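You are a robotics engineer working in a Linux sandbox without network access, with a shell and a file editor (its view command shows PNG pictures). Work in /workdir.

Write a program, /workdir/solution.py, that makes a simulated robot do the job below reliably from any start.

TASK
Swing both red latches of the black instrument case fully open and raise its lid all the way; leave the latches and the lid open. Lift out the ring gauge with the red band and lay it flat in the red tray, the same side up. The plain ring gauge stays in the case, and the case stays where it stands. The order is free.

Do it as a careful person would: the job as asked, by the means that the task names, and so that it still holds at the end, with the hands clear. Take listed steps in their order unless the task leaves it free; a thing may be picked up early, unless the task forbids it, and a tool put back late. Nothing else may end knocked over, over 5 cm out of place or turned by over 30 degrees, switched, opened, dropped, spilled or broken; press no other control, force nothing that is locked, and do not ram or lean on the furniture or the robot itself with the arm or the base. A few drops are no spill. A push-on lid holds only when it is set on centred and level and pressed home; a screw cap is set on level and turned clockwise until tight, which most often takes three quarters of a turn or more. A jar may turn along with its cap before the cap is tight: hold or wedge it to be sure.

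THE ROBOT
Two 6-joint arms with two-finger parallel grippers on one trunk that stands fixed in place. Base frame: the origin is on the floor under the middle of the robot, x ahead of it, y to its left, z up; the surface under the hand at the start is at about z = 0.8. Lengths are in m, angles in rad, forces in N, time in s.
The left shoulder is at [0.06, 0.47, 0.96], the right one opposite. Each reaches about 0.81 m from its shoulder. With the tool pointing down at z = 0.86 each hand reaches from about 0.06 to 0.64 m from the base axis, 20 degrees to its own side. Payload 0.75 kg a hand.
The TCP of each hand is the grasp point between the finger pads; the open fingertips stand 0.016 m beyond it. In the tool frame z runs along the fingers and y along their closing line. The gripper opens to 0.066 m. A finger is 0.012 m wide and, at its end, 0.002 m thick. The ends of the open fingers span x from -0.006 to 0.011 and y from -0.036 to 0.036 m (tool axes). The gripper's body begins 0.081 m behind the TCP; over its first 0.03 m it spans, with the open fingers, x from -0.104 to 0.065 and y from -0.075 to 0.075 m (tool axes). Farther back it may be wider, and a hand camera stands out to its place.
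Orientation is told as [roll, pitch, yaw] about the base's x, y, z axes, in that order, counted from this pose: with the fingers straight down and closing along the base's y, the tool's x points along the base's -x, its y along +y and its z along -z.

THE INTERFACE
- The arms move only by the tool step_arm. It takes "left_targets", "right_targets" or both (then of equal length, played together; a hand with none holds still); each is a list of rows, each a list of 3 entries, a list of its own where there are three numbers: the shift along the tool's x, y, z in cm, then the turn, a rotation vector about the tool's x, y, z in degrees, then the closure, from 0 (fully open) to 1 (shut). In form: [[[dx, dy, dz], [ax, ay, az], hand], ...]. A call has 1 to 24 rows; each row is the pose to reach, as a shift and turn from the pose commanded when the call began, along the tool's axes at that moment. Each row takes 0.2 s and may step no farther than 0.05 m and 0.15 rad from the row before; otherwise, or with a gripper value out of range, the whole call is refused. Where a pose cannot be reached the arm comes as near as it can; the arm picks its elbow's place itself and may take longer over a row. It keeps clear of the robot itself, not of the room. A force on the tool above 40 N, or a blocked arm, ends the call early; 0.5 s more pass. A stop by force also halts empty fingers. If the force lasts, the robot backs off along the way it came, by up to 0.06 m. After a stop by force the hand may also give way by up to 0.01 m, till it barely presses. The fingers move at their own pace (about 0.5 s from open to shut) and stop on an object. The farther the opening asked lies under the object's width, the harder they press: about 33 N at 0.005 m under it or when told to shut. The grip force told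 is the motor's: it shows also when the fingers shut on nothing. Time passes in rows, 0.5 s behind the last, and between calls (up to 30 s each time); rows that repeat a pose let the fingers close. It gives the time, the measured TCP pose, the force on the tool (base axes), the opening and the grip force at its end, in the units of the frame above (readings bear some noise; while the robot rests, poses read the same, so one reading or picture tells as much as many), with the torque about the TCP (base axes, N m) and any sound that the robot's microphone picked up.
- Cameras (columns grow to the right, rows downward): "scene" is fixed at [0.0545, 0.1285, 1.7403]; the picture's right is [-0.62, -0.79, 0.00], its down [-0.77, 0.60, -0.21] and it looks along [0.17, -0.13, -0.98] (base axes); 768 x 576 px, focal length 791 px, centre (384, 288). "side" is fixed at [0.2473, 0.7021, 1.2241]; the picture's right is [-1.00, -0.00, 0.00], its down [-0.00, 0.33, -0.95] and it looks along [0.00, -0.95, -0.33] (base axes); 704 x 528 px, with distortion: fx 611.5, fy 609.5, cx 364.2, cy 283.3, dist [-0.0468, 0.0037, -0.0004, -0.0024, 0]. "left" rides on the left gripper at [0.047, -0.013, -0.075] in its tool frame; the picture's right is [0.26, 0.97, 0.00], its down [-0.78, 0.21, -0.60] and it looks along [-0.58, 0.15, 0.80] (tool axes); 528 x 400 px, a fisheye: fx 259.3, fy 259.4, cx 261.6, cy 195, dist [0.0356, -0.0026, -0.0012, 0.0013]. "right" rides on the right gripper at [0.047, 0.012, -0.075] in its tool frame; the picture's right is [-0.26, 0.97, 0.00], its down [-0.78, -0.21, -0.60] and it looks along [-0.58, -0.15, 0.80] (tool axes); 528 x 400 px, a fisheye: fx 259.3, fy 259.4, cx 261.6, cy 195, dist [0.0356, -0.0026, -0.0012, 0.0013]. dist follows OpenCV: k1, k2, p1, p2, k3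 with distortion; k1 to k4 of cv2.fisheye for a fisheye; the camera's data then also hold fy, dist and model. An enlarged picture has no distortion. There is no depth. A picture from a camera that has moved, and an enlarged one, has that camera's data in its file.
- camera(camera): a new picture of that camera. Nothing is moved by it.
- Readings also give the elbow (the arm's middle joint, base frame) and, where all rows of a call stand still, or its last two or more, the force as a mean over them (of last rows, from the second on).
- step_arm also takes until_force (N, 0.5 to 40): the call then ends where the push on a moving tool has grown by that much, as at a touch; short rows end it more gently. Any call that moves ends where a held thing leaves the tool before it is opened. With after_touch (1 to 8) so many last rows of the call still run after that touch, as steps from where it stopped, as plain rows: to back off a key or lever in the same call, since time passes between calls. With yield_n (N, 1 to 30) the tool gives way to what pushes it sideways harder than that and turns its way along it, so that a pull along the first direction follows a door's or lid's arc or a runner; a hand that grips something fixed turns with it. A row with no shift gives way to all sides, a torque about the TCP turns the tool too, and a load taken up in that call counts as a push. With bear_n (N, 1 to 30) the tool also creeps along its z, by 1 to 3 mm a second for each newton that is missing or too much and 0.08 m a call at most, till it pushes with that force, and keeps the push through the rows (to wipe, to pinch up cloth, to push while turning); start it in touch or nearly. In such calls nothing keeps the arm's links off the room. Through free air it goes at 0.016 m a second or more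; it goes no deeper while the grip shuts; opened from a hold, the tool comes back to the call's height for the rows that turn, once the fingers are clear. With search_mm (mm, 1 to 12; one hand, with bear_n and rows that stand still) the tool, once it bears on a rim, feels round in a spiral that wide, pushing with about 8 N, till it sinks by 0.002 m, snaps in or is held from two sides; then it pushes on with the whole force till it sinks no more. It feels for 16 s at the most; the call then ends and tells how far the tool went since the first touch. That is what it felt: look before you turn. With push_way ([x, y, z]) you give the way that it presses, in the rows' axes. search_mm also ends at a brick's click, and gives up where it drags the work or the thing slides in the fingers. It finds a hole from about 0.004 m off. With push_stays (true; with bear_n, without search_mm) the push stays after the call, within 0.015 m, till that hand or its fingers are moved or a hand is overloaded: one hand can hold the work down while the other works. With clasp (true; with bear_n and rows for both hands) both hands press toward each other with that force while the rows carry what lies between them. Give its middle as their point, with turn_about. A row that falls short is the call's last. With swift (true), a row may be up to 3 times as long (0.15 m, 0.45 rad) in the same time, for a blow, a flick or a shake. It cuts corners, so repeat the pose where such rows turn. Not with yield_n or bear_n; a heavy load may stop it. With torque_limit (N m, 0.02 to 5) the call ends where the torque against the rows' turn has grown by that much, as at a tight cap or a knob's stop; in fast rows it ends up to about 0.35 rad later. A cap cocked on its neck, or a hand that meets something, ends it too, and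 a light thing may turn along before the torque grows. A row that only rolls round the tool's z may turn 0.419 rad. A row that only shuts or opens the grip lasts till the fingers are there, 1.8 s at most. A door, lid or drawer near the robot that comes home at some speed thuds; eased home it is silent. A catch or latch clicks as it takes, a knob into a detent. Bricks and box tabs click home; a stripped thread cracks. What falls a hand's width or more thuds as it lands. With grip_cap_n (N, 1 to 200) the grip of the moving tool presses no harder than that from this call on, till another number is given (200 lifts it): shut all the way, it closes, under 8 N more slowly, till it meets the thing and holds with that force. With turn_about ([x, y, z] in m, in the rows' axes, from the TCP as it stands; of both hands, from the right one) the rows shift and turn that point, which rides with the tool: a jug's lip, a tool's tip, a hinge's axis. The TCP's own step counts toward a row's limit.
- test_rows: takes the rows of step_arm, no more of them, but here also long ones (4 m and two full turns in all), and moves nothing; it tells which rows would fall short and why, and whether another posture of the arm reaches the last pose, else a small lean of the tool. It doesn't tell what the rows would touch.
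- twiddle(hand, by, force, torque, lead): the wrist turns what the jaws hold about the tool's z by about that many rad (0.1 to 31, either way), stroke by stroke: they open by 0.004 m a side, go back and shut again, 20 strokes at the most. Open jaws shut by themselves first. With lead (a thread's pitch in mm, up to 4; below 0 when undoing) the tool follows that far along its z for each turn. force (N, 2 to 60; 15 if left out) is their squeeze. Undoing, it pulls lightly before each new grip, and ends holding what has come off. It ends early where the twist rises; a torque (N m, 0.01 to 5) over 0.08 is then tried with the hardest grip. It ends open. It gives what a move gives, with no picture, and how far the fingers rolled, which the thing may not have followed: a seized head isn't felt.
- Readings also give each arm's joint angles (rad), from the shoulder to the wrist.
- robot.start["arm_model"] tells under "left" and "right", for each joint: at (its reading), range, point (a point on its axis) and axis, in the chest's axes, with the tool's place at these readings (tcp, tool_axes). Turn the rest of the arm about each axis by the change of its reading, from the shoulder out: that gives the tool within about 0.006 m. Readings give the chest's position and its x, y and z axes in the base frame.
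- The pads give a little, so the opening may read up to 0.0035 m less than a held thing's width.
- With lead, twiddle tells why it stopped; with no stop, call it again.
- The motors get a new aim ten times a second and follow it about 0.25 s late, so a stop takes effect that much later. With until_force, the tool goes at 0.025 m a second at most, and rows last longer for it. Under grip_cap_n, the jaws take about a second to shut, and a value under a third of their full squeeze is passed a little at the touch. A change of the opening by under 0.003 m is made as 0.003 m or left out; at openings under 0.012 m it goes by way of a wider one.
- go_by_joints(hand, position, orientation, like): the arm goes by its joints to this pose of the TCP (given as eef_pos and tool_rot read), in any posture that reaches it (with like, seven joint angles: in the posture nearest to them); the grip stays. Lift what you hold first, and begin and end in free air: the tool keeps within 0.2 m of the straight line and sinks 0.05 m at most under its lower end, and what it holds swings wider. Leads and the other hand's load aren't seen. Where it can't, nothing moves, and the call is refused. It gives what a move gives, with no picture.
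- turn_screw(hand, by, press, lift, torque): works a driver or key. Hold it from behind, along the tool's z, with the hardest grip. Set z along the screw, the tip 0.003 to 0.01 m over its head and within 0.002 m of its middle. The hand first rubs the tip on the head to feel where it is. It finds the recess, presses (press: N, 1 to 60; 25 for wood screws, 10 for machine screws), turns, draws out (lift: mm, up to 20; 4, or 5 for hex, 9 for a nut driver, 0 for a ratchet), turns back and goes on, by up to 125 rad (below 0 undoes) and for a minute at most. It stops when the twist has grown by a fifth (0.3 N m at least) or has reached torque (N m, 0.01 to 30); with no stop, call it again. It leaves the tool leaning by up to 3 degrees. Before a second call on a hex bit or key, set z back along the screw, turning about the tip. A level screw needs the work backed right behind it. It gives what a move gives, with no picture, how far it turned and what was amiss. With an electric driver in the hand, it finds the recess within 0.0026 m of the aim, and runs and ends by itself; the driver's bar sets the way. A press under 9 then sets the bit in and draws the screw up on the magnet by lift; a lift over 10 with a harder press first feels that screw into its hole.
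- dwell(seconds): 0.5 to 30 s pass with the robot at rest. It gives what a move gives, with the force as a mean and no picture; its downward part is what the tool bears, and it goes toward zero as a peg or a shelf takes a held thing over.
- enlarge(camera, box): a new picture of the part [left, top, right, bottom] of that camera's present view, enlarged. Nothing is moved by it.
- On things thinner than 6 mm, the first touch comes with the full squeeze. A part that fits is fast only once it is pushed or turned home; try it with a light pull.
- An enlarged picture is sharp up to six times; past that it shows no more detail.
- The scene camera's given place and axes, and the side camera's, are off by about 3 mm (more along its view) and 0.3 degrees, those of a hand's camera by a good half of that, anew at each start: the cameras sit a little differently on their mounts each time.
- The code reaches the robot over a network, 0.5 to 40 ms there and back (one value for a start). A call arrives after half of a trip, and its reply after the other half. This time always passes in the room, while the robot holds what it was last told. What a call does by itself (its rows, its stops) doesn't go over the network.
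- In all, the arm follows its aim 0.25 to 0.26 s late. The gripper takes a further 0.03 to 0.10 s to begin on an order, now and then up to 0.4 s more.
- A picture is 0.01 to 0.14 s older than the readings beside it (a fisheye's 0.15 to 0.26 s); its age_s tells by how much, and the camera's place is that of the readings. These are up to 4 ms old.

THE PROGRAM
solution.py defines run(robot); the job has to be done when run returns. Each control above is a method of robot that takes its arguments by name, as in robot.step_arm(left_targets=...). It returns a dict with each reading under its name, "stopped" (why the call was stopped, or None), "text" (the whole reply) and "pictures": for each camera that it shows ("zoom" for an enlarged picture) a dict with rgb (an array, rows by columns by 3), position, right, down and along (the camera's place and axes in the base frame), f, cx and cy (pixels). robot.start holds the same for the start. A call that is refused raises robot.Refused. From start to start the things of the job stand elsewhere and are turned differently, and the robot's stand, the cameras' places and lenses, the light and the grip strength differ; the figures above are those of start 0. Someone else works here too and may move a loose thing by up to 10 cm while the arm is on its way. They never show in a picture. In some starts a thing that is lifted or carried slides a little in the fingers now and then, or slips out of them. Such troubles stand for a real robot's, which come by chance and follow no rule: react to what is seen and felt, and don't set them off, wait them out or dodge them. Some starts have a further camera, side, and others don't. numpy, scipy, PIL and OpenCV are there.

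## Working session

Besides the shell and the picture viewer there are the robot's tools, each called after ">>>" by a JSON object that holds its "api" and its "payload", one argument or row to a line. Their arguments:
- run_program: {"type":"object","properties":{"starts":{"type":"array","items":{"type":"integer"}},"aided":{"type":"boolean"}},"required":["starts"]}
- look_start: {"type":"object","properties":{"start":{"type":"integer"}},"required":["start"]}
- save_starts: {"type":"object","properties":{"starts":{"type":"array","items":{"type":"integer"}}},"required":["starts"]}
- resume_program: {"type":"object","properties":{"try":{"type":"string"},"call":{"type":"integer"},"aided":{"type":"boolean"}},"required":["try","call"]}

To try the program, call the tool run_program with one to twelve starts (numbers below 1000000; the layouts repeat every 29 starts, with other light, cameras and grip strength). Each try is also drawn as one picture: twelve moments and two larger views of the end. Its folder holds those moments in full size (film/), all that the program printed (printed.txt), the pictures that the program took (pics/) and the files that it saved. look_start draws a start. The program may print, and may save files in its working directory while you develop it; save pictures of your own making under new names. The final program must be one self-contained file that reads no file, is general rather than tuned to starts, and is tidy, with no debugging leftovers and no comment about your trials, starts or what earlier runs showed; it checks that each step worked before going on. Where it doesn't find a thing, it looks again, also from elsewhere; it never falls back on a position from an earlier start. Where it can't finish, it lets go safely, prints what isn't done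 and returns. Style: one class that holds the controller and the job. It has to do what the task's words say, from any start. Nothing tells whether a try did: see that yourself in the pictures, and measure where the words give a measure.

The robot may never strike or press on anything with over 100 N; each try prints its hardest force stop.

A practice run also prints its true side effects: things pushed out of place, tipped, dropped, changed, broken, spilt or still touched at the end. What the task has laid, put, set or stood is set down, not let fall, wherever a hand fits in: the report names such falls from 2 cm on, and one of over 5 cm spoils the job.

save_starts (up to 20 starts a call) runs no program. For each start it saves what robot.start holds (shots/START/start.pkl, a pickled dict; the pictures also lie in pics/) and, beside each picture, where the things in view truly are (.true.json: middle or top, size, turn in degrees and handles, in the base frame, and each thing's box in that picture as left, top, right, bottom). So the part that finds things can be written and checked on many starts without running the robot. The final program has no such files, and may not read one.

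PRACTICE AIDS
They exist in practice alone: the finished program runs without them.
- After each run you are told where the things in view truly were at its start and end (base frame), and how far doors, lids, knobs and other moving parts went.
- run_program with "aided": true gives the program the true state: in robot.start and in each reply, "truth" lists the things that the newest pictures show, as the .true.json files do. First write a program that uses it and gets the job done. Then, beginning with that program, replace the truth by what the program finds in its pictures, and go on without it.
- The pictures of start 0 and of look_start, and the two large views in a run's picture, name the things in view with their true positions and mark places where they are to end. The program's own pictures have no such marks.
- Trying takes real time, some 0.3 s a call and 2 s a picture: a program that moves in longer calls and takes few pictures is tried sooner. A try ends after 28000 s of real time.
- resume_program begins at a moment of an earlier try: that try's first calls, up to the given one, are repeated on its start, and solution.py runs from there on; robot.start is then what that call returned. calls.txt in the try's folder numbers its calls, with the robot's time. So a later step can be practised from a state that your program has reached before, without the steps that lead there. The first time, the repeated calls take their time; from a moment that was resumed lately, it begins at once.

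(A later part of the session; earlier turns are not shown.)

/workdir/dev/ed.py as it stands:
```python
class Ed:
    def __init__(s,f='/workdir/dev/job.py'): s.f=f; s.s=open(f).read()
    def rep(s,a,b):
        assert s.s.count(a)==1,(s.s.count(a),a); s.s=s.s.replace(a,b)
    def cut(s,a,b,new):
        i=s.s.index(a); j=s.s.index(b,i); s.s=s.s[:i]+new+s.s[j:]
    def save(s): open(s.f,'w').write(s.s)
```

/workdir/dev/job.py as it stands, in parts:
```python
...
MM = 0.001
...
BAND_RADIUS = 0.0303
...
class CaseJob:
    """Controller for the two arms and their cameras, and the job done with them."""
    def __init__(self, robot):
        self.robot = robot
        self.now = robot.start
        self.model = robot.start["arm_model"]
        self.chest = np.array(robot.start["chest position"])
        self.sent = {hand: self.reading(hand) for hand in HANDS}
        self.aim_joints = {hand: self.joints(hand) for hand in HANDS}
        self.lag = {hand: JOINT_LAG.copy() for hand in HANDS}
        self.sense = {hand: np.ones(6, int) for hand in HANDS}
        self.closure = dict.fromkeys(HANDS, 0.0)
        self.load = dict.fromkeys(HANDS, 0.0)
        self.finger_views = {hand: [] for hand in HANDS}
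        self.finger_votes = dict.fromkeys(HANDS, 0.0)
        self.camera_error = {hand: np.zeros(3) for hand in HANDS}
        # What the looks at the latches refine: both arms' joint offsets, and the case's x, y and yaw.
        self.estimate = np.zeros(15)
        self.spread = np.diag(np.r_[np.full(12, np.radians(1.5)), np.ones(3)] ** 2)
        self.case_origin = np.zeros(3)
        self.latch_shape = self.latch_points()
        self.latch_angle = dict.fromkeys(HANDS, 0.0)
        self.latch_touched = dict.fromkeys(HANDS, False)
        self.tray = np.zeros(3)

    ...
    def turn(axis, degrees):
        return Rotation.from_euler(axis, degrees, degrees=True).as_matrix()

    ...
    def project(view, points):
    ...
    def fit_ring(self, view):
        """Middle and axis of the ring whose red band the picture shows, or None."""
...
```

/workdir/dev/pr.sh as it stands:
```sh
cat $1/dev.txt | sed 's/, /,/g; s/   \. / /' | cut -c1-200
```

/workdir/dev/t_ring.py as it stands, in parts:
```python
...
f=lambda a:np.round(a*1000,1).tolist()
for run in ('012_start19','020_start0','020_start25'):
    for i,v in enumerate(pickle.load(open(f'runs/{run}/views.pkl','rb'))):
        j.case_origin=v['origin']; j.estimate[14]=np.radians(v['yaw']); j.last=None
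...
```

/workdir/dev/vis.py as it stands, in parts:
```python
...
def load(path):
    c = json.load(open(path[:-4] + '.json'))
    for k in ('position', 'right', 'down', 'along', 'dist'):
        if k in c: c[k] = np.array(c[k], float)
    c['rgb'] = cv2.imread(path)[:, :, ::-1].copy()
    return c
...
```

>>> {"api": "run_program", "payload": {
  "starts": [0,25],
  "aided": true
}}

```text
start 0: the program ran to its end; ended at 303 s after 219 calls; force stops 0; side effects: none; picture: runs/021_start0/film.png
truly, at the start (base frame, m): left case latch middle [0.291, 0.204, 0.836], turned to 0.0 degrees (shut 0.0, open 80.0); right case latch middle [0.291, 0.02, 0.836], turned to 0.0 degrees (shut 0.0, open 80.0); instrument case lid middle [0.39, 0.112, 0.85], turned to -0.0 degrees (shut 0.0, open 100.0); scrap tray middle [0.379, -0.199, 0.812], turned -120.0 degrees; thread ring gauge middle [0.39, 0.162, 0.814], turned -88.0 degrees; instrument case middle [0.383, 0.112, 0.818], turned -90.0 degrees; projector lamp switch middle [0.485, -0.2, 0.86], turned to -0.0 degrees (shut 0.0, open 70.0); notching machine clamp lever middle [0.64, 0.285, 1.023], turned to 0.0 degrees (shut 0.0, open 70.0); plain impact blank middle [0.35, 0.405, 0.809], turned -86.0 degrees; plain impact blank middle [0.39, 0.405, 0.809], turned -87.0 degrees; plain impact blank middle [0.43, 0.405, 0.809], turned -88.0 degrees; projector focus dial middle [0.485, -0.28, 0.86], turned to -0.0 degrees (shut 0.0, open 200.0); notching ram middle [0.693, 0.23, 1.163], slid to 0.0 (shut 0.0, open 0.12); steel specimen tray middle [0.39, 0.45, 0.808], turned -90.0 degrees; notched impact bar middle [0.35, 0.495, 0.809], turned -89.0 degrees; notched impact bar middle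 [0.39, 0.495, 0.809], turned -92.0 degrees
truly, at the end (base frame, m): left case latch middle [0.283, 0.204, 0.817], turned to 80.0 degrees (shut 0.0, open 80.0); right case latch middle [0.282, 0.02, 0.817], turned to 80.0 degrees (shut 0.0, open 80.0); instrument case lid middle [0.514, 0.111, 0.923], turned to 100.0 degrees (shut 0.0, open 100.0); red-banded ring gauge middle [0.38, -0.2, 0.813], turned -107.0 degrees; scrap tray middle [0.379, -0.199, 0.812], turned -120.0 degrees; projector lamp switch middle [0.485, -0.2, 0.86], turned to -0.0 degrees (shut 0.0, open 70.0); projector focus dial middle [0.485, -0.28, 0.86], turned to -0.0 degrees (shut 0.0, open 200.0); projector stage middle [0.65, -0.32, 0.938], slid to 0.0 (shut -0.01, open 0.01); test order middle [0.41, -0.5, 0.8], its own corners [[0.298, -0.437, 0.801], [0.313, -0.585, 0.8], [0.522, -0.563, 0.8], [0.507, -0.415, 0.8]], 100% lying open; plain impact blank middle [0.35, 0.405, 0.809], turned -86.0 degrees; right window bench top drawer middle [0.441, -0.377, 0.666], slid to 0.0 (shut 0.0, open 0.38); plain impact blank middle [0.39, 0.405, 0.809], turned -87.0 degrees; steel specimen tray middle [0.39, 0.45, 0.808], turned -90.0 degrees; notched impact bar middle [0.39, 0.495, 0.809], turned -92.0 degrees; plain impact blank middle [0.43, 0.405, 0.809], turned -88.0 degrees; instrument case middle [0.388, 0.112, 0.818], turned -90.0 degrees
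truly, parts that move: left case latch turns from 0 (shut) to 80 (open) degrees: 0 at the start, 0 to 80 on the way, 80 at the end; right case latch turns from 0 (shut) to 80 (open) degrees: 0 at the start, 0 to 80 on the way, 80 at the end; instrument case lid turns from 0 (shut) to 100 (open) degrees: -0 at the start, -0 to 100 on the way, 100 at the end; projector lamp switch turns from 0 (shut) to 70 (open) degrees: -0 at the start, -0 to -0 on the way, -0 at the end; notching machine clamp lever turns from 0 (shut) to 70 (open) degrees: 0 at the start, 0 to 0 on the way, 0 at the end; projector focus dial turns from 0 (shut) to 200 (open) degrees: -0 at the start, -0 to -0 on the way, -0 at the end; notching ram slides from 0 (shut) to 120 (open) mm: 0 at the start, 0 to 0 on the way, 0 at the end; cooling bath temperature dial turns from 0 (shut) to 120 (open) degrees: -0 at the start, -0 to -0 on the way, -0 at the end
EXC )
                   ~~~~~~~~~~~~~~^^^^^^^
  File "solution.py", line 975, in g
    r = f(self, *a, **k); s = self.robot
  File "solution.py", line 805, in find_ring
    raise RuntimeError("the ring gauge with the red band was not found")
RuntimeError: the ring gauge with the red band was not found

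start 25: the program ran to its end; ended at 268 s after 216 calls; force stops 0; side effects: none; picture: runs/021_start25/film.png
truly, at the start (base frame, m): left case latch middle [0.291, -0.009, 0.836], turned to 0.0 degrees (shut 0.0, open 80.0); right case latch middle [0.291, -0.193, 0.836], turned to 0.0 degrees (shut 0.0, open 80.0); instrument case lid middle [0.39, -0.101, 0.85], turned to -0.0 degrees (shut 0.0, open 100.0); scrap tray middle [0.376, -0.315, 0.812], turned 86.0 degrees; cooling bath power switch middle [0.505, 0.51, 0.865], turned to -0.0 degrees (shut 0.0, open 70.0); cooling bath temperature dial middle [0.505, 0.6, 0.865], turned to -0.0 degrees (shut 0.0, open 120.0); projector lamp switch middle [0.485, -0.25, 0.86], turned to -0.0 degrees (shut 0.0, open 70.0); notched impact bar middle [0.39, 0.445, 0.809], turned -92.0 degrees; notched impact bar middle [0.43, 0.445, 0.809], turned -94.0 degrees; notched impact bar middle [0.35, 0.445, 0.809], turned -89.0 degrees; projector focus dial middle [0.485, -0.33, 0.86], turned to -0.0 degrees (shut 0.0, open 200.0); steel specimen tray middle [0.39, 0.4, 0.808], turned -90.0 degrees; plain impact blank middle [0.39, 0.355, 0.809], turned -87.0 degrees; plain impact blank middle [0.43, 0.355, 0.809], turned -88.0 degrees; plain impact blank middle [0.35, 0.355, 0.809], turned -86.0 degrees; notching machine clamp lever middle [0.64, 0.235, 1.023], turned to 0.0 degrees (shut 0.0, open 70.0)
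truly, at the end (base frame, m): left case latch middle [0.278, 0.009, 0.817], turned to 80.0 degrees (shut 0.0, open 80.0); right case latch middle [0.259, -0.174, 0.817], turned to 80.0 degrees (shut 0.0, open 80.0); instrument case lid middle [0.499, -0.106, 0.923], turned to 100.0 degrees (shut 0.0, open 100.0); red-banded ring gauge middle [0.38, -0.311, 0.813], turned -111.0 degrees; scrap tray middle [0.376, -0.315, 0.812], turned 86.0 degrees; projector focus dial middle [0.485, -0.33, 0.86], turned to -0.0 degrees (shut 0.0, open 200.0); projector lamp switch middle [0.485, -0.25, 0.86], turned to -0.0 degrees (shut 0.0, open 70.0); test order middle [0.41, -0.55, 0.8], its own corners [[0.298, -0.487, 0.801], [0.313, -0.635, 0.8], [0.522, -0.613, 0.8], [0.507, -0.465, 0.8]], 100% lying open; instrument case middle [0.374, -0.093, 0.818], turned -96.0 degrees; right window bench top drawer middle [0.441, -0.427, 0.666], slid to 0.0 (shut 0.0, open 0.38); projector stage middle [0.65, -0.37, 0.938], slid to 0.0 (shut -0.01, open 0.01); notched impact bar middle [0.35, 0.445, 0.809], turned -89.0 degrees; plain impact blank middle [0.35, 0.355, 0.809], turned -86.0 degrees; thread ring gauge middle [0.385, -0.044, 0.814], turned -94.0 degrees; notched impact bar middle [0.39, 0.445, 0.809], turned -92.0 degrees; steel specimen tray middle [0.39, 0.4, 0.808], turned -90.0 degrees
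truly, parts that move: left case latch turns from 0 (shut) to 80 (open) degrees: 0 at the start, 0 to 80 on the way, 80 at the end; right case latch turns from 0 (shut) to 80 (open) degrees: 0 at the start, 0 to 80 on the way, 80 at the end; instrument case lid turns from 0 (shut) to 100 (open) degrees: -0 at the start, -0 to 100 on the way, 100 at the end; cooling bath power switch turns from 0 (shut) to 70 (open) degrees: -0 at the start, -0 to -0 on the way, -0 at the end; cooling bath temperature dial turns from 0 (shut) to 120 (open) degrees: -0 at the start, -0 to -0 on the way, -0 at the end; projector lamp switch turns from 0 (shut) to 70 (open) degrees: -0 at the start, -0 to -0 on the way, -0 at the end; projector focus dial turns from 0 (shut) to 200 (open) degrees: -0 at the start, -0 to -0 on the way, -0 at the end; notching machine clamp lever turns from 0 (shut) to 70 (open) degrees: 0 at the start, 0 to 0 on the way, 0 at the end
EXC )
                   ~~~~~~~~~~~~~~^^^^^^^
  File "solution.py", line 975, in g
    r = f(self, *a, **k); s = self.robot
  File "solution.py", line 805, in find_ring
    raise RuntimeError("the ring gauge with the red band was not found")
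RuntimeError: the ring gauge with the red band was not found
```

```bash
cd /workdir && for r in 021_start0 021_start25; do sh dev/pr.sh runs/$r | awk '/lift_lid/{f=1} f' | grep -v fit_latch | sed 's/L80([^)]*) R80([^)]*)//' | head -75 | cut -c1-175; done
```

```text
82 lift_lid left -> True  |  lid36.9 ring[0.393,0.062,0.814]t0
83  l 14 [274,169,938] e [-1.1,1.0,0.7] w 0.0017  lid36.9 ring[0.393,0.062,0.814]t0
84  l 2 [272,170,937] e [0.9,-0.2,1.5] w 0.0017  lid36.9 ring[0.393,0.062,0.814]t0
85  l 7 [320,170,906] e [-1.6,-0.1,1.6] w 0.0017  lid36.9 ring[0.393,0.062,0.814]t0
86  l 24 [457,173,996] e [0.3,-0.8,2.5] w 0.0017  lid85.9 ring[0.393,0.062,0.814]t0
87  l 1 [457,172,996] e [0.1,-0.6,2.4] w 0.0017  lid86.0 ring[0.393,0.062,0.814]t0
88  l 6 [396,170,994] e [0.5,1.1,5.2] w 0.0017  lid86.0 ring[0.393,0.062,0.814]t0
88 lid_angle -> 86.901  |  lid86.0 ring[0.393,0.062,0.814]t0
89  l 10 [268,207,892] e [0.9,-0.2,1.3] w 0.0659  lid86.0 ring[0.393,0.062,0.814]t0
90  l 2 [270,207,893] e [-0.4,-0.2,0.7] w 0.0659  lid86.0 ring[0.393,0.062,0.814]t0
92 sight_latch left left -> True ([299.7,207.3,818.5],[0.3,-0.1,0.2,-2.0,0.3,-0.2],80.847) |  lid86.0 ring[0.393,0.062,0.814]t0
92 lid_angle -> 85.939  |  lid86.0 ring[0.393,0.062,0.814]t0
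93  l 11 [435,172,996] e [-2.9,-1.3,0.9] w 0.0015  lid86.0 ring[0.393,0.062,0.814]t0
94  l 2 [433,170,994] e [-1.1,0.7,2.7] w 0.0015  lid86.0 ring[0.393,0.062,0.814]t0
95  l 10 [471,170,997] e [2.3,-0.2,2.1] w 0.0015  lid91.2 ring[0.393,0.062,0.814]t0
96  l 5 [415,170,994] e [-1.4,0.3,4.9] w 0.0015  lid91.3 ring[0.393,0.062,0.814]t0
96 lid_angle -> 91.206  |  lid91.3 ring[0.393,0.062,0.814]t0
97  l 11 [271,208,891] e [1.7,-0.8,2.2] w 0.0657  lid91.3 ring[0.393,0.062,0.814]t0
98  l 2 [271,207,893] e [1.6,-0.2,1.2] w 0.0657  lid91.3 ring[0.393,0.062,0.814]t0
100 sight_latch left left -> True ([299.4,207.3,818.8],[0.3,-0.1,0.2,-2.0,0.3,-0.2],80.593) |  lid91.3 ring[0.393,0.062,0.814]t0
100 lid_angle -> 91.284  |  lid91.3 ring[0.393,0.062,0.814]t0
101  l 12 [445,172,999] e [1.0,-1.2,1.1] w 0.0011  lid91.3 ring[0.393,0.062,0.814]t0
102  l 2 [446,171,999] e [-0.1,-0.2,0.5] w 0.0011  lid91.3 ring[0.393,0.062,0.814]t0
103  l 10 [490,171,996] e [0.8,-0.2,1.7] w 0.0011  lid97.9 ring[0.393,0.062,0.814]t0
104  l 6 [432,173,994] e [-1.2,-2.1,3.9] w 0.0011  lid97.9 ring[0.393,0.062,0.814]t0
104 lid_angle -> 97.923  |  lid97.9 ring[0.393,0.062,0.814]t0
105  l 11 [274,208,895] e [-1.8,-0.4,-1.3] w 0.0659  lid97.9 ring[0.393,0.062,0.814]t0
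106  l 2 [273,208,894] e [-0.8,-0.7,-0.5] w 0.0659  lid97.9 ring[0.393,0.062,0.814]t0
108 sight_latch left left -> True ([299.3,207.4,818.7],[0.3,-0.1,0.2,-2.0,0.3,-0.2],80.630) |  lid97.9 ring[0.393,0.062,0.814]t0
108 lid_angle -> 97.969  |  lid97.9 ring[0.393,0.062,0.814]t0
109  l 12 [466,170,1000] e [-0.5,0.3,0.7] w 0.0015  lid97.9 ring[0.393,0.062,0.814]t0
110  l 2 [465,170,1000] e [0.0,1.1,0.9] w 0.0015  lid97.9 ring[0.393,0.062,0.814]t0
111  l 9 [497,169,997] e [1.8,1.7,-1.1] w 0.0015  lid100.0 ring[0.393,0.062,0.814]t0
112  l 6 [439,170,991] e [-0.4,1.0,5.3] w 0.0015  lid100.0 ring[0.393,0.062,0.814]t0
112 lid_angle -> 100.479  |  lid100.0 ring[0.393,0.062,0.814]t0
113  l 11 [274,207,894] e [-1.9,-0.1,-0.3] w 0.0659  lid100.0 ring[0.393,0.062,0.814]t0
114  l 2 [272,207,894] e [-0.1,0.0,0.2] w 0.0659  lid100.0 ring[0.393,0.062,0.814]t0
116 sight_latch left left -> True ([301.0,208.3,818.5],[0.3,-0.1,0.2,-2.1,0.3,-0.2],80.955) |  lid100.0 ring[0.393,0.062,0.814]t0
116 lid_angle -> 99.936  |  lid100.0 ring[0.393,0.062,0.814]t0
117  l 7 [230,207,971] e [1.5,0.8,-1.1] w 0.0659  lid100.0 ring[0.393,0.062,0.814]t0
118  l 11 [218,421,1101] e [2.3,-0.7,-1.4] w 0.0659  lid100.0 ring[0.393,0.062,0.814]t0
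119 fit_tray -> [0.378,-0.201,60.061] (np.float64(0.95),np.float64(1.06))[[0.379,-0.199,0.812],-120.0] |  lid100.0 ring[0.393,0.062,0.814]t0
119 find_tray -> None  |  lid100.0 ring[0.393,0.062,0.814]t0
120  l 18 [370,138,937] e [3.3,0.5,-0.1] w 0.0659  lid100.0 ring[0.393,0.062,0.814]t0
121  l 2 [373,137,938] e [-0.0,1.3,-1.1] w 0.0659  lid100.0 ring[0.393,0.062,0.814]t0
123 fit_ring -> ([393.9,66.6,819.8],[-56.8,80.5,995.1]) (1.000,140,(-0.600,1.200,5.800,-4.600,-3.300)) |  lid100.0 ring[0.393,0.062,0.814]t0
123 find_ring -> ([393.9,66.6,819.8],[-56.8,80.5,995.1])  |  lid100.0 ring[0.393,0.062,0.814]t0
124  l 5 [334,140,967] e [-0.6,-2.0,2.8] w 0.0659  lid100.0 ring[0.393,0.062,0.814]t0
125  l 13 [217,419,1104] e [2.7,1.1,-3.8] w 0.0659  lid100.0 ring[0.393,0.062,0.814]t0
126 fit_tray -> [0.378,-0.201,60.03] (np.float64(0.95),np.float64(1.06))[[0.379,-0.199,0.812],-120.0] |  lid100.0 ring[0.393,0.062,0.814]t0
126 find_tray -> None  |  lid100.0 ring[0.393,0.062,0.814]t0
126 lies_in_tray -> False  |  lid100.0 ring[0.393,0.062,0.814]t0
126 choose_grasp -> (right,30)  |  lid100.0 ring[0.393,0.062,0.814]t0
127  r 24 [379,48,866] e [1.8,-1.7,6.1] w 0.0657  lid100.0 ring[0.393,0.062,0.814]t0
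128  r 1 [380,48,866] e [1.7,-2.0,6.0] w 0.0657  lid100.0 ring[0.393,0.062,0.814]t0
129  r 2 [379,46,864] e [2.7,0.0,7.8] w 0.0657  lid100.0 ring[0.393,0.062,0.814]t0
131 fit_ring -> ([406.3,64.5,813.1],[-61.7,2.2,998.1]) (1.000,150,(0.600,1.600,-0.900,-0.100,-3.500)) |  lid100.0 ring[0.393,0.062,0.814]t0
132  r 3 [391,44,865] e [2.2,0.2,0.0] w 0.0657  lid100.0 ring[0.393,0.062,0.814]t0
133  r 2 [393,45,865] e [0.5,-0.5,0.2] w 0.0657  lid100.0 ring[0.393,0.062,0.814]t0
135 fit_ring -> ([406.9,65.3,812.2],[-47.7,10.2,998.8]) (1.000,150,(0.800,0.400,-1.800,-0.600,-2.700)) |  lid100.0 ring[0.393,0.062,0.814]t0
136  r 6 [394,44,834] e [0.2,1.3,2.2] w 0.0657  lid100.0 ring[0.393,0.062,0.814]t0
137  r 2 [394,46,836] e [-0.5,-0.4,0.3] w 0.0657  lid100.0 ring[0.393,0.062,0.814]t0
138  r 8 [407,64,824] e [-0.7,-0.5,0.1] w 0.0657  lid100.0 ring[0.393,0.062,0.814]t0
139  r 2 [407,64,824] e [-0.7,-0.7,0.2] w 0.0595  lid100.0 ring[0.395,0.061,0.814]t0
139 take_ring right -> [406.9,65.3,812.2]  |  lid100.0 ring[0.395,0.061,0.814]t0
140  r 8 [406,63,854] e [-0.2,0.7,13.8] w 0.0597  lid100.0 ring[0.394,0.06,0.844]t1
141  r 2 [406,64,864] e [0.0,-0.1,3.2] w 0.0597  lid100.0 ring[0.394,0.061,0.855]t0
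142  r 13 [392,-67,874] e [-0.4,-2.4,-4.4] w 0.0597  lid100.0 ring[0.381,-0.07,0.863]t1
143  r 14 [360,-215,877] e [-2.5,-3.6,-7.8] w 0.0595  lid100.0 ring[0.351,-0.218,0.865]t2
144 fit_tray -> [0.389,-0.197,62.087] (np.float64(0.52),np.float64(0.62))[[0.379,-0.199,0.812],-120.0] |  lid100.0 ring[0.351,-0.218,0.865]t2
145  r 6 [389,-197,871] e [-1.1,-1.3,-1.4] w 0.0595  lid100.0 ring[0.379,-0.2,0.859]t1
146  r 7 [389,-196,826] e [-1.7,-2.0,-4.3] w 0.0595  lid100.0 ring[0.38,-0.2,0.813]t0
146 deliver_ring right -> None  |  lid100.0 ring[0.38,-0.2,0.813]t0
147  r 2 [389,-196,825] e [-1.8,-2.1,-4.0] w 0.0595  lid100.0 ring[0.38,-0.2,0.813]t0
148  r 2 [388,-197,823] e [-0.8,-0.9,-1.5] w 0.0659  lid100.0 ring[0.38,-0.2,0.813]t0
84 lift_lid right -> True  |  lid37.4 ring[0.391,-0.151,0.814]t0
85  r 14 [274,-155,938] e [0.2,-0.7,0.5] w 0.0022  lid37.4 ring[0.391,-0.151,0.814]t0
86  r 7 [320,-156,907] e [-0.2,1.6,0.6] w 0.0022  lid37.4 ring[0.391,-0.151,0.814]t0
87  r 24 [457,-155,996] e [0.9,1.5,2.8] w 0.0022  lid89.1 ring[0.384,-0.15,0.814]t0
88  r 1 [457,-154,996] e [0.6,1.4,2.6] w 0.0022  lid89.2 ring[0.384,-0.15,0.814]t0
89  r 5 [399,-154,997] e [-0.9,-0.0,1.6] w 0.0022  lid89.2 ring[0.384,-0.15,0.814]t0
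89 lid_angle -> 86.708  |  lid89.2 ring[0.384,-0.15,0.814]t0
90  r 10 [272,-193,894] e [-1.6,0.6,-0.7] w 0.0659  lid89.2 ring[0.384,-0.15,0.814]t0
91  r 2 [270,-194,893] e [0.5,1.5,0.7] w 0.0659  lid89.2 ring[0.384,-0.15,0.814]t0
93 sight_latch right right -> True ([289.2,-189.4,818.6],[1.0,-0.2,0.4,-0.9,-1.9,1.4],79.899) |  lid89.2 ring[0.384,-0.15,0.814]t0
93 lid_angle -> 89.602  |  lid89.2 ring[0.384,-0.15,0.814]t0
94  r 11 [432,-156,997] e [-0.3,1.4,1.9] w 0.0013  lid89.2 ring[0.384,-0.15,0.814]t0
95  r 2 [431,-154,998] e [0.6,-0.9,1.1] w 0.0013  lid89.2 ring[0.384,-0.15,0.814]t0
96  r 10 [470,-153,997] e [4.5,-2.4,0.8] w 0.0013  lid95.9 ring[0.379,-0.148,0.814]t0
97  r 6 [414,-153,994] e [0.6,-1.6,3.9] w 0.0013  lid95.9 ring[0.379,-0.147,0.814]t0
97 lid_angle -> 94.285  |  lid95.9 ring[0.379,-0.147,0.814]t0
98  r 11 [261,-189,894] e [1.1,-0.3,-0.5] w 0.0659  lid95.9 ring[0.379,-0.147,0.814]t0
99  r 2 [261,-189,894] e [0.6,-0.3,-0.2] w 0.0659  lid95.9 ring[0.379,-0.147,0.814]t0
101 sight_latch right right -> True ([281.7,-183.7,818.8],[1.0,-0.2,0.4,-0.9,-1.9,1.5],79.817) |  lid95.9 ring[0.379,-0.147,0.814]t0
101 lid_angle -> 96.550  |  lid95.9 ring[0.379,-0.147,0.814]t0
102  r 12 [445,-155,1000] e [0.4,-0.4,1.4] w 0.0019  lid95.9 ring[0.379,-0.147,0.814]t0
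103  r 2 [446,-156,1001] e [-1.1,0.1,0.1] w 0.0019  lid95.9 ring[0.379,-0.147,0.814]t0
104  r 10 [479,-150,996] e [7.9,-7.3,-0.9] w 0.0019  lid100.0 ring[0.375,-0.143,0.814]t0
105  r 5 [429,-155,991] e [-2.4,0.2,4.1] w 0.0019  lid100.0 ring[0.376,-0.143,0.814]t0
105 lid_angle -> 99.628  |  lid100.0 ring[0.376,-0.143,0.814]t0
106  r 12 [254,-183,894] e [-0.0,0.4,0.3] w 0.0659  lid100.0 ring[0.376,-0.143,0.814]t0
108 sight_latch right right -> True ([277.7,-175.9,818.6],[1.0,-0.2,0.4,-0.9,-1.8,1.4],79.944) |  lid100.0 ring[0.376,-0.143,0.814]t0
108 lid_angle -> 100.607  |  lid100.0 ring[0.376,-0.143,0.814]t0
109  r 7 [214,-184,968] e [0.0,1.4,1.6] w 0.0659  lid100.0 ring[0.376,-0.143,0.814]t0
110  r 11 [219,-420,1102] e [1.2,-0.2,-2.0] w 0.0659  lid100.0 ring[0.376,-0.143,0.814]t0
111 fit_tray -> [0.379,-0.314,86.601] (np.float64(0.99),np.float64(1.03))[[0.376,-0.315,0.812],86.0] |  lid100.0 ring[0.376,-0.143,0.814]t0
111 find_tray -> None  |  lid100.0 ring[0.376,-0.143,0.814]t0
112  r 18 [360,-118,937] e [-0.3,1.8,-0.4] w 0.0659  lid100.0 ring[0.376,-0.143,0.814]t0
113  r 2 [360,-117,937] e [-0.7,0.4,-0.5] w 0.0659  lid100.0 ring[0.376,-0.143,0.814]t0
115 fit_ring -> ([375.2,-141.6,815.3],[-60.6,2.8,998.2]) (1.000,130,(-0.800,1.600,1.300,-0.200,-3.500)) |  lid100.0 ring[0.376,-0.143,0.814]t0
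115 find_ring -> ([375.2,-141.6,815.3],[-60.6,2.8,998.2])  |  lid100.0 ring[0.376,-0.143,0.814]t0
116  r 5 [321,-117,968] e [-0.9,0.2,2.0] w 0.0659  lid100.0 ring[0.376,-0.143,0.814]t0
117  r 13 [218,-421,1101] e [1.7,1.4,-1.0] w 0.0659  lid100.0 ring[0.376,-0.143,0.814]t0
118 fit_tray -> [0.379,-0.314,86.478] (np.float64(0.99),np.float64(1.03))[[0.376,-0.315,0.812],86.0] |  lid100.0 ring[0.376,-0.143,0.814]t0
118 find_tray -> None  |  lid100.0 ring[0.376,-0.143,0.814]t0
118 lies_in_tray -> False  |  lid100.0 ring[0.376,-0.143,0.814]t0
118 choose_grasp -> (right,30)  |  lid100.0 ring[0.376,-0.143,0.814]t0
119  r 19 [357,-159,867] e [1.8,-0.1,0.2] w 0.0659  lid100.0 ring[0.376,-0.143,0.814]t0
120  r 2 [359,-159,867] e [-0.3,0.3,0.4] w 0.0659  lid100.0 ring[0.376,-0.143,0.814]t0
122 fit_ring -> ([374.9,-142.0,818.1],[-58.4,-28.9,997.9]) (1.000,130,(-0.100,-2.700,4.100,1.700,-3.300)) |  lid100.0 ring[0.376,-0.143,0.814]t0
123  r 5 [359,-159,843] e [-0.7,0.2,-0.7] w 0.0659  lid100.0 ring[0.376,-0.143,0.814]t0
124  r 2 [359,-160,842] e [-0.6,0.8,0.3] w 0.0659  lid100.0 ring[0.376,-0.143,0.814]t0
125  r 2 [360,-158,843] e [-1.5,-0.8,-0.9] w 0.0659  lid100.0 ring[0.376,-0.143,0.814]t0
126  r 2 [359,-159,842] e [-0.5,-0.5,0.0] w 0.0659  lid100.0 ring[0.376,-0.143,0.814]t0
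127  r 8 [371,-144,829] e [2.2,1.1,1.8] w 0.0659  lid100.0 ring[0.376,-0.143,0.814]t0
128  r 2 [372,-144,829] e [1.8,0.7,1.8] w 0.0582  lid100.0 ring[0.375,-0.143,0.814]t0
128 take_ring right -> [374.9,-142.0,818.1]  |  lid100.0 ring[0.375,-0.143,0.814]t0
129  r 8 [375,-142,867] e [-1.1,-1.8,6.1] w 0.0  lid100.0 ring[0.375,-0.141,0.814]t0
129 STOPPED stopped in row 6 (right hand): the held thing left the tool; the commanded pose is now the measured one
129 deliver_ring right -> None  |  lid100.0 ring[0.375,-0.141,0.814]t0
130  r 2 [375,-140,870] e [-0.1,-1.7,-2.2] w 0.0  lid100.0 ring[0.375,-0.141,0.814]t0
131  r 2 [375,-140,870] e [-0.6,-1.6,-2.5] w 0.0659  lid100.0 ring[0.375,-0.141,0.814]t0
132  r 7 [375,-140,920] e [0.2,-1.6,-2.6] w 0.0659  lid100.0 ring[0.375,-0.141,0.814]t0
132 let_go right -> [376.3,-138.3,860.3]  |  lid100.0 ring[0.375,-0.141,0.814]t0
133  r 4 [356,-160,940] e [-0.9,-0.8,-3.8] w 0.0659  lid100.0 ring[0.375,-0.141,0.814]t0
134  r 2 [355,-159,940] e [0.1,-1.3,-3.9] w 0.0659  lid100.0 ring[0.375,-0.141,0.814]t0
136 fit_ring -> ([372.0,-141.9,826.6],[-183.3,10.5,983.0]) (1.000,110,(-1.200,-4.300,12.600,-0.600,-10.600)) |  lid100.0 ring[0.375,-0.141,0.814]t0
136 find_ring -> ([372.0,-141.9,826.6],[-183.3,10.5,983.0])  |  lid100.0 ring[0.375,-0.141,0.814]t0
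137  r 5 [317,-159,974] e [-2.0,-2.1,-3.8] w 0.0659  lid100.0 ring[0.375,-0.141,0.814]t0
138  r 12 [217,-421,1102] e [2.8,1.1,-1.8] w 0.0659  lid100.0 ring[0.375,-0.141,0.814]t0
139 fit_tray -> [0.379,-0.314,86.558] (np.float64(0.99),np.float64(1.03))[[0.376,-0.315,0.812],86.0] |  lid100.0 ring[0.375,-0.141,0.814]t0
139 find_tray -> None  |  lid100.0 ring[0.375,-0.141,0.814]t0
139 lies_in_tray -> False  |  lid100.0 ring[0.375,-0.141,0.814]t0
139 choose_grasp -> (right,30)  |  lid100.0 ring[0.375,-0.141,0.814]t0
140  r 18 [355,-160,885] e [0.6,0.3,-6.2] w 0.0659  lid100.0 ring[0.375,-0.141,0.814]t0
141  r 2 [356,-160,881] e [-0.5,0.3,-1.9] w 0.0659  lid100.0 ring[0.375,-0.141,0.814]t0
143 fit_ring -> ([374.0,-140.1,819.1],[-74.2,-29.9,996.8]) (1.000,130,(-1.200,-2.700,5.100,1.700,-4.300)) |  lid100.0 ring[0.375,-0.141,0.814]t0
144  r 6 [358,-154,846] e [-0.5,-3.6,-2.5] w 0.0659  lid100.0 ring[0.375,-0.141,0.814]t0
145  r 2 [359,-156,844] e [-1.1,-1.1,-0.1] w 0.0659  lid100.0 ring[0.375,-0.141,0.814]t0
146  r 2 [357,-157,843] e [0.5,0.0,0.0] w 0.0659  lid100.0 ring[0.375,-0.141,0.814]t0
```

```bash
cd /workdir && cat > dev/kept.py <<'E'
"""kept.py out names cols maxn runs... : contact sheet of the kept views"""
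import pickle,sys,cv2,numpy as np
out,names,cols,sl=sys.argv[1],sys.argv[2].split(','),int(sys.argv[3]),sys.argv[4]
ims=[]
for run in sys.argv[5:]:
    ks=[k for k in pickle.load(open(f'runs/{run}/kept.pkl','rb')) if k['name'] in names and k['args'][0]['position'][2]<1.5]
    for k in eval(f'ks[{sl}]'):
        im=k['args'][0]['rgb']; h=int(360*im.shape[0]/im.shape[1]); c=np.zeros((360,360,3),np.uint8); c[:h]=cv2.resize(im,(360,h),interpolation=cv2.INTER_AREA)
        cv2.putText(c,f"{run[4:]} {k['n']} {k['name'][4:]} {'ok' if k['result'] is not None else 'None'}",(3,14),0,0.5,(255,255,0),1); ims.append(c)
while len(ims)%cols: ims.append(ims[0]*0)
cv2.imwrite(out,np.vstack([np.hstack(ims[i:i+cols]) for i in range(0,len(ims),cols)])[...,::-1])
E
python3 dev/kept.py /tmp/v.png fit_ring,fit_tray 4 :6 021_start0 021_start25
```

```text
(no output)
```

View /tmp/v.png

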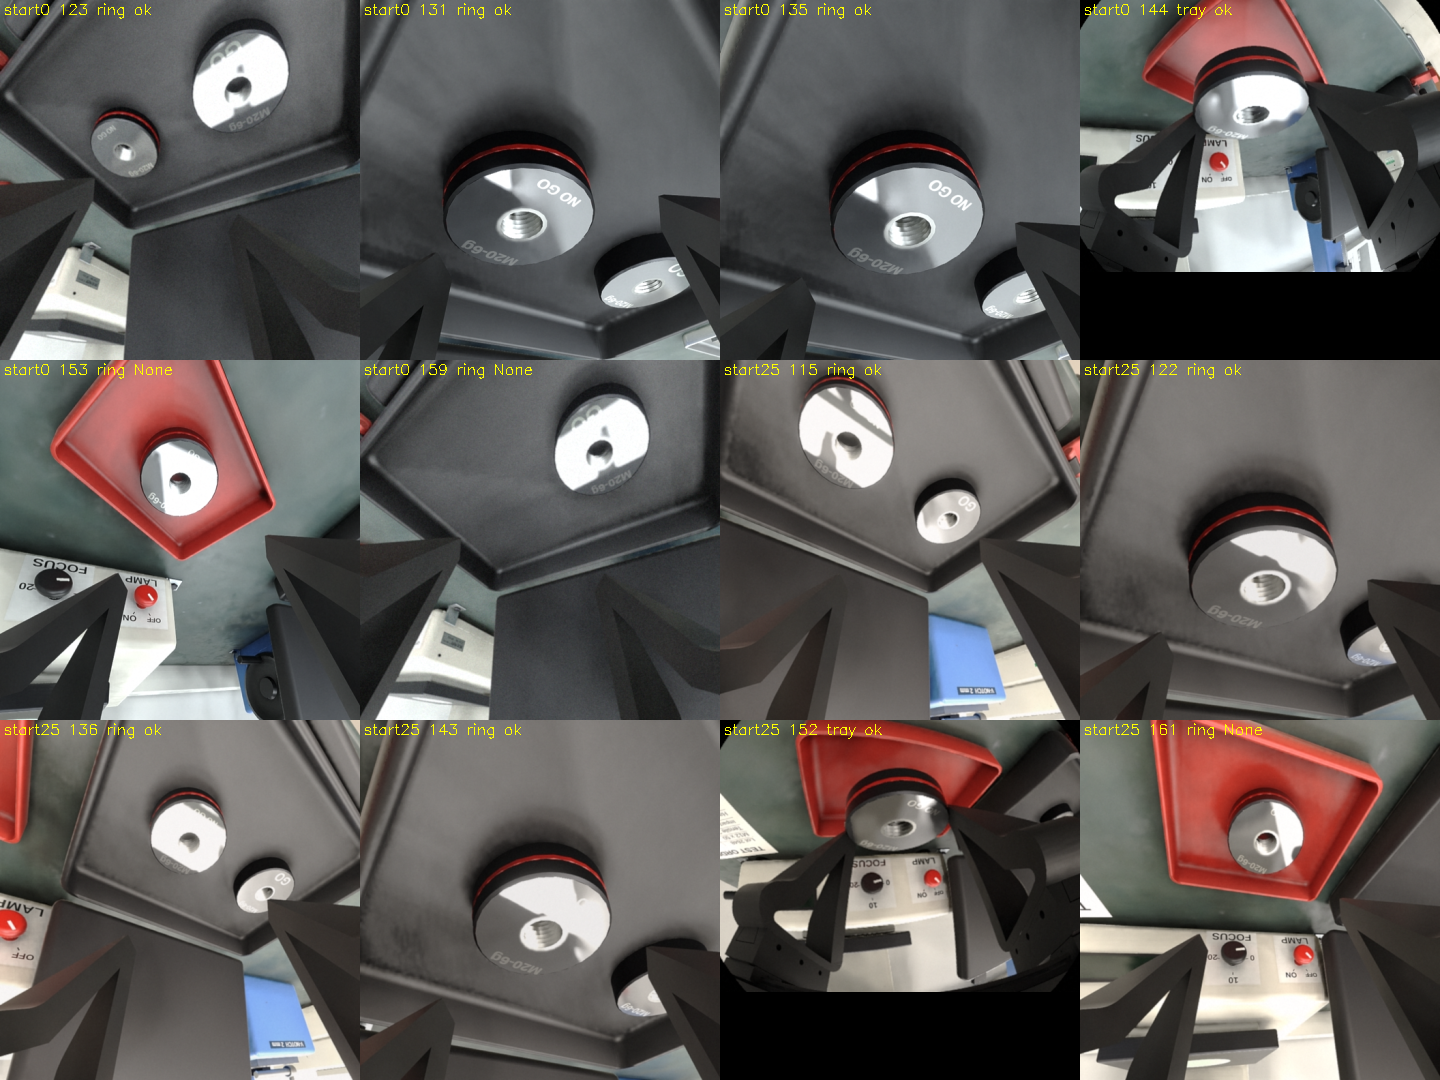

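```bash
cd /workdir && sh dev/pr.sh runs/021_start25 | awk '$1>=146 && $1<=162' | sed 's/L80([^)]*) R80([^)]*)//' | cut -c1-175; python3 - <<'E'
import pickle,cv2,numpy as np,sys
sys.path.insert(0,'dev')
from job import *
class R: pass
r=R(); r.start=pickle.load(open('shots/0/start.pkl','rb')); j=CaseJob(r)
ims=[]
for run,n in (('021_start0',153),('021_start25',161),('021_start25',136),('021_start25',143)):
    k=[k for k in pickle.load(open(f'runs/{run}/kept.pkl','rb')) if k['n']==n][0]; v=k['args'][0]
    print(v['rgb'].shape,v['f'])
    c=np.array(k['T']['red-banded ring gauge']['centre']); u,w=j.project(v,c)[0].astype(int); h=130 if n!=143 else 220
    ims.append(cv2.resize(v['rgb'][w-h:w+h,u-h:u+h],(700,700),interpolation=cv2.INTER_CUBIC))
cv2.imwrite('/tmp/v.png',np.vstack([np.hstack(ims[:2]),np.hstack(ims[2:])])[...,::-1])
E
```

```text
146  r 2 [357,-157,843] e [0.5,0.0,0.0] w 0.0659  lid100.0 ring[0.375,-0.141,0.814]t0
147  r 8 [374,-141,833] e [-0.9,-0.7,-1.6] w 0.0659  lid100.0 ring[0.375,-0.141,0.814]t0
148  r 2 [374,-140,833] e [-1.8,-1.3,-1.7] w 0.0582  lid100.0 ring[0.376,-0.14,0.814]t0
148 take_ring right -> [374.0,-140.1,819.1]  |  lid100.0 ring[0.376,-0.14,0.814]t0
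149  r 8 [376,-140,874] e [-3.0,-1.2,0.1] w 0.0582  lid100.0 ring[0.377,-0.141,0.855]t0
150  r 10 [373,-228,870] e [-0.5,-0.2,-0.2] w 0.0582  lid100.0 ring[0.373,-0.229,0.851]t1
151  r 11 [356,-323,871] e [-1.0,-2.5,-2.0] w 0.0582  lid100.0 ring[0.356,-0.324,0.853]t1
152 fit_tray -> [0.376,-0.313,86.778] (np.float64(0.69),np.float64(0.81))[[0.376,-0.315,0.812],86.0] |  lid100.0 ring[0.356,-0.324,0.853]t1
153  r 5 [377,-312,872] e [-2.9,-2.2,-2.4] w 0.0582  lid100.0 ring[0.377,-0.313,0.854]t1
154  r 7 [380,-310,831] e [-5.6,-3.9,-9.8] w 0.0579  lid100.0 ring[0.38,-0.311,0.813]t0
154 deliver_ring right -> None  |  lid100.0 ring[0.38,-0.311,0.813]t0
155  r 2 [380,-311,831] e [-6.2,-3.3,-9.6] w 0.0579  lid100.0 ring[0.38,-0.311,0.813]t0
156  r 2 [376,-313,823] e [-1.6,-0.9,-1.3] w 0.0659  lid100.0 ring[0.38,-0.311,0.813]t0
157  r 7 [376,-312,873] e [-2.0,-1.9,-1.6] w 0.0659  lid100.0 ring[0.38,-0.311,0.813]t0
157 let_go right -> [382.0,-309.5,821.7]  |  lid100.0 ring[0.38,-0.311,0.813]t0
158  r 6 [355,-323,939] e [-1.2,-0.7,-2.7] w 0.0659  lid100.0 ring[0.38,-0.311,0.813]t0
159  r 2 [355,-324,939] e [-1.2,1.0,-2.3] w 0.0659  lid100.0 ring[0.38,-0.311,0.813]t0
161 fit_ring -> None (1.000,10,(-284.000,-154.400,171.200,5.200,0.300)) |  lid100.0 ring[0.38,-0.311,0.813]t0
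162  r 12 [360,-117,938] e [-0.1,0.3,-1.7] w 0.0659  lid100.0 ring[0.38,-0.311,0.813]t0
(528, 528, 3) 326.9
(528, 528, 3) 327.8
(528, 528, 3) 327.0
(528, 528, 3) 478.5
```

View /tmp/v.png

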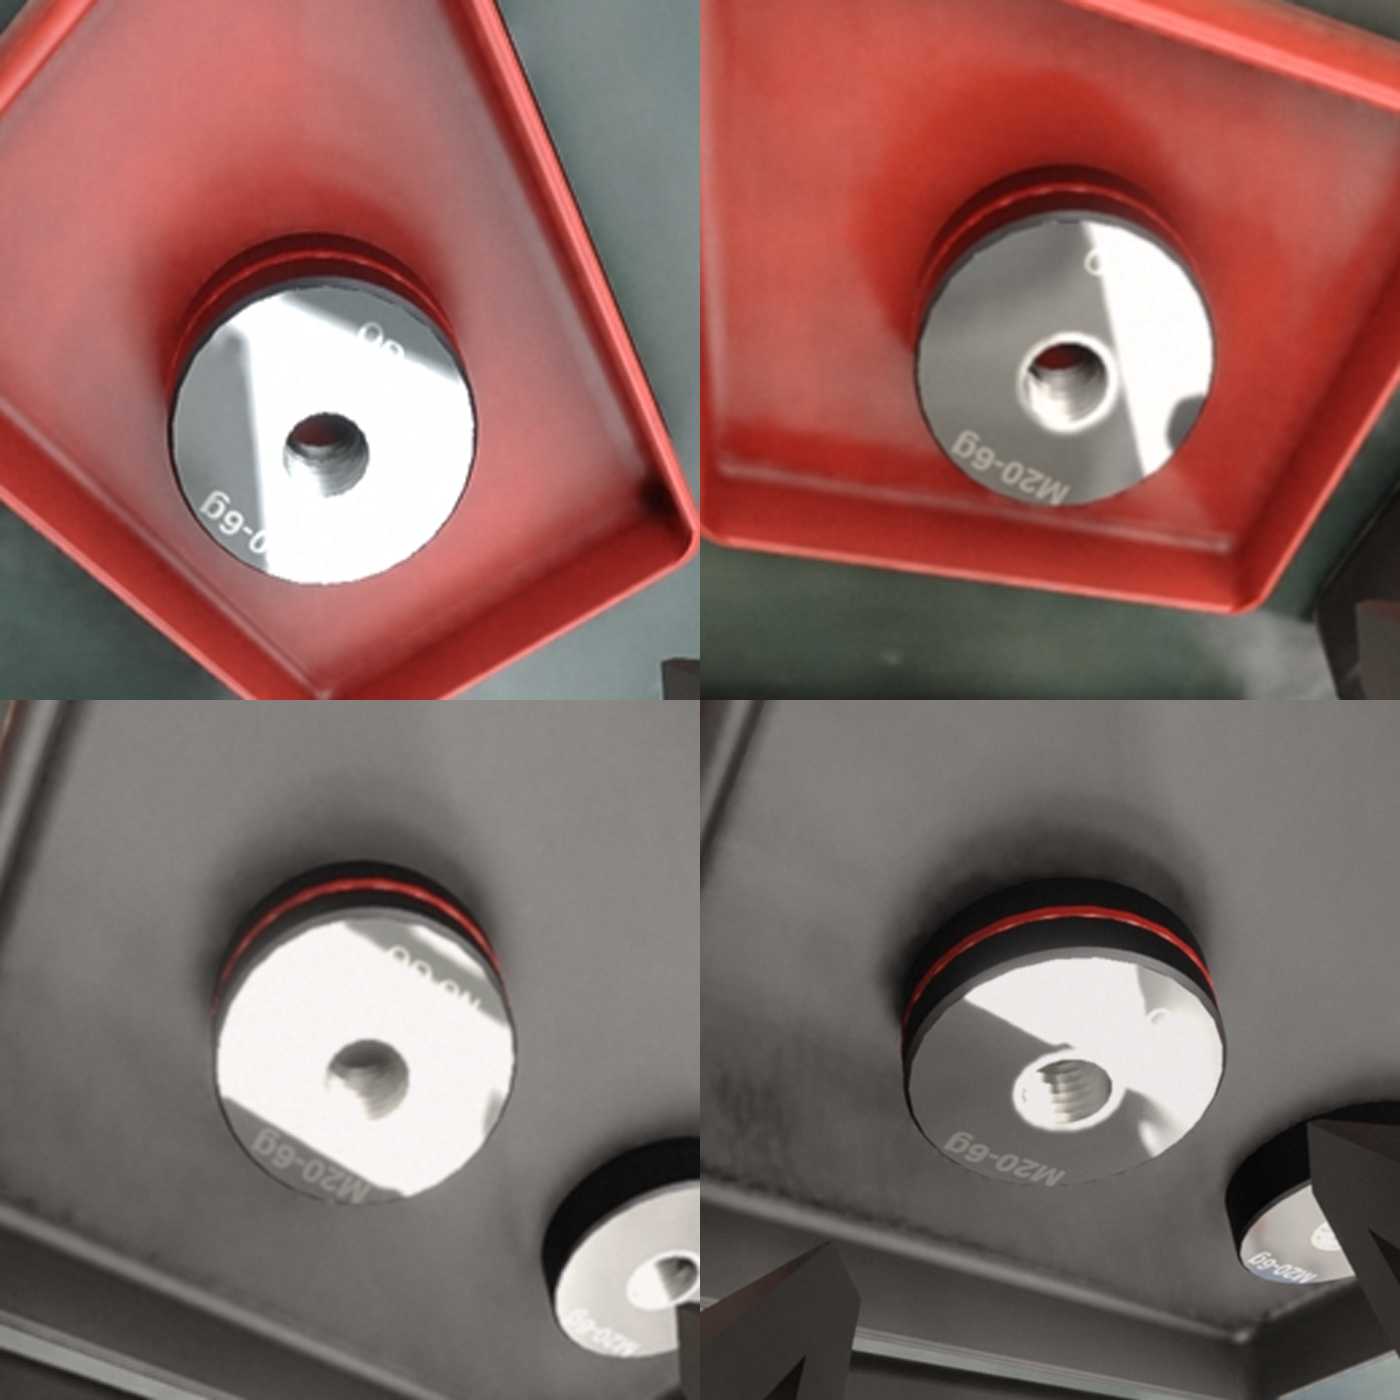

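```bash
cd /workdir && python3 - <<'E'
import sys; sys.path.insert(0,'dev')
from ed import Ed
e=Ed()
e.rep('''            return (radius - BAND_RADIUS) / MM * abs(ways[:, 2]) / np.hypot(ways[:, 2], outward), bearing
''','''            scale = abs(ways[:, 2]) / np.hypot(ways[:, 2], outward) * ways[:, 2] / start[2] * -distance
            return (radius - BAND_RADIUS) / MM * scale, bearing
''')
e.rep('''        def misses(x):
            frame = self.turn("xy", x[3:])''','''        distance = np.linalg.norm(eye - guess)

        def misses(x):
            frame = self.turn("xy", x[3:])''')
e.save()
E
cat > dev/t_band.py <<'E'
import pickle,sys,glob,numpy as np
sys.path.insert(0,'dev')
import job
from job import *
class R: pass
r=R(); r.start=pickle.load(open('shots/0/start.pkl','rb')); j=CaseJob(r)
V=[]
for run in ('012_start19','020_start0','020_start25'):
    for i,v in enumerate(pickle.load(open(f'runs/{run}/views.pkl','rb'))):
        if i in (3,5): V.append((run,i,v['view'],v['T']))
for run in sys.argv[1:]:
    for k in pickle.load(open(f'runs/{run}/kept.pkl','rb')):
        if k['name']=='fit_ring' and k['result'] is not None: V.append((run,k['n'],k['args'][0],k['T']))
for run,i,v,T in V:
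    c=np.array(T['red-banded ring gauge']['centre']); d=c-v['position']; h=np.degrees(np.arctan2(d[1],d[0])); F=j.turn('z',h)
    o=[]
    for job.BAND_RADIUS in (0.0303,0.031):
        g=j.fit_ring(v)
        o.append('None' if g is None else f"{np.round((g[0]-c)@F*1000,1).tolist()} tilt{np.round(np.degrees(g[1]@F)[:2],1).tolist()} {j.last[:2]}".replace('np.float64',''))
    print(run,i,round(np.linalg.norm(d)*1000),round(np.degrees(np.arcsin(-d[2]/np.linalg.norm(d)))),*o)
E
python3 dev/t_band.py 021_start0 021_start25
```

```text
012_start19 3 129 41 [0.5, 9.1, -2.1] tilt[0.1, 0.2] ((1.0), np.int64(160)) [2.8, 9.3, -4.0] tilt[0.0, 0.2] ((1.0), np.int64(160))
020_start0 3 209 45 [-0.4, 4.4, -1.8] tilt[-0.3, 0.2] ((1.0), np.int64(160)) [2.8, 4.5, -5.0] tilt[-0.5, 0.2] ((1.0), np.int64(160))
020_start0 5 128 43 [-0.7, 5.3, -0.8] tilt[-0.7, -0.1] ((1.0), np.int64(140)) [1.4, 5.4, -2.7] tilt[-0.8, -0.1] ((1.0), np.int64(140))
020_start25 3 182 54 [2.4, 1.7, -3.1] tilt[2.1, 0.8] ((1.0), np.int64(140)) [4.8, 1.7, -5.9] tilt[1.5, 0.8] ((1.0), np.int64(140))
020_start25 5 131 42 [2.2, 1.7, 0.2] tilt[-0.5, -0.1] ((1.0), np.int64(140)) [4.4, 1.7, -1.6] tilt[-0.7, -0.0] ((1.0), np.int64(140))
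021_start0 123 226 50 [-0.4, 3.4, -1.1] tilt[-0.4, -0.2] ((1.0), np.int64(160)) [2.7, 3.4, -4.5] tilt[-0.9, -0.2] ((1.0), np.int64(160))
021_start0 131 136 43 [11.7, -8.2, -2.7] tilt[-0.7, 2.6] ((1.0), np.int64(150)) [14.2, -8.3, -4.8] tilt[-0.8, 2.6] ((1.0), np.int64(150))
021_start0 135 130 45 [11.2, -9.2, -2.4] tilt[-0.6, 2.5] ((1.0), np.int64(150)) [13.5, -9.4, -4.6] tilt[-0.7, 2.5] ((1.0), np.int64(150))
021_start25 115 190 65 [0.1, 1.6, -1.4] tilt[-1.0, 0.8] ((1.0), np.int64(130)) [1.9, 1.6, -4.4] tilt[-2.0, 0.9] ((1.0), np.int64(130))
021_start25 122 144 42 [2.0, 1.7, -0.7] tilt[0.5, 0.1] ((1.0), np.int64(140)) [4.4, 1.7, -2.7] tilt[0.3, 0.1] ((1.0), np.int64(140))
021_start25 136 206 58 [1.6, 2.0, -0.9] tilt[-0.7, 0.5] ((1.0), np.int64(120)) [3.7, 2.0, -3.5] tilt[-1.7, 0.9] ((1.0), np.int64(120))
021_start25 143 155 45 [2.5, 1.7, -0.7] tilt[0.1, 0.1] ((1.0), np.int64(130)) [4.9, 1.7, -2.8] tilt[-0.2, 0.1] ((1.0), np.int64(130))
```

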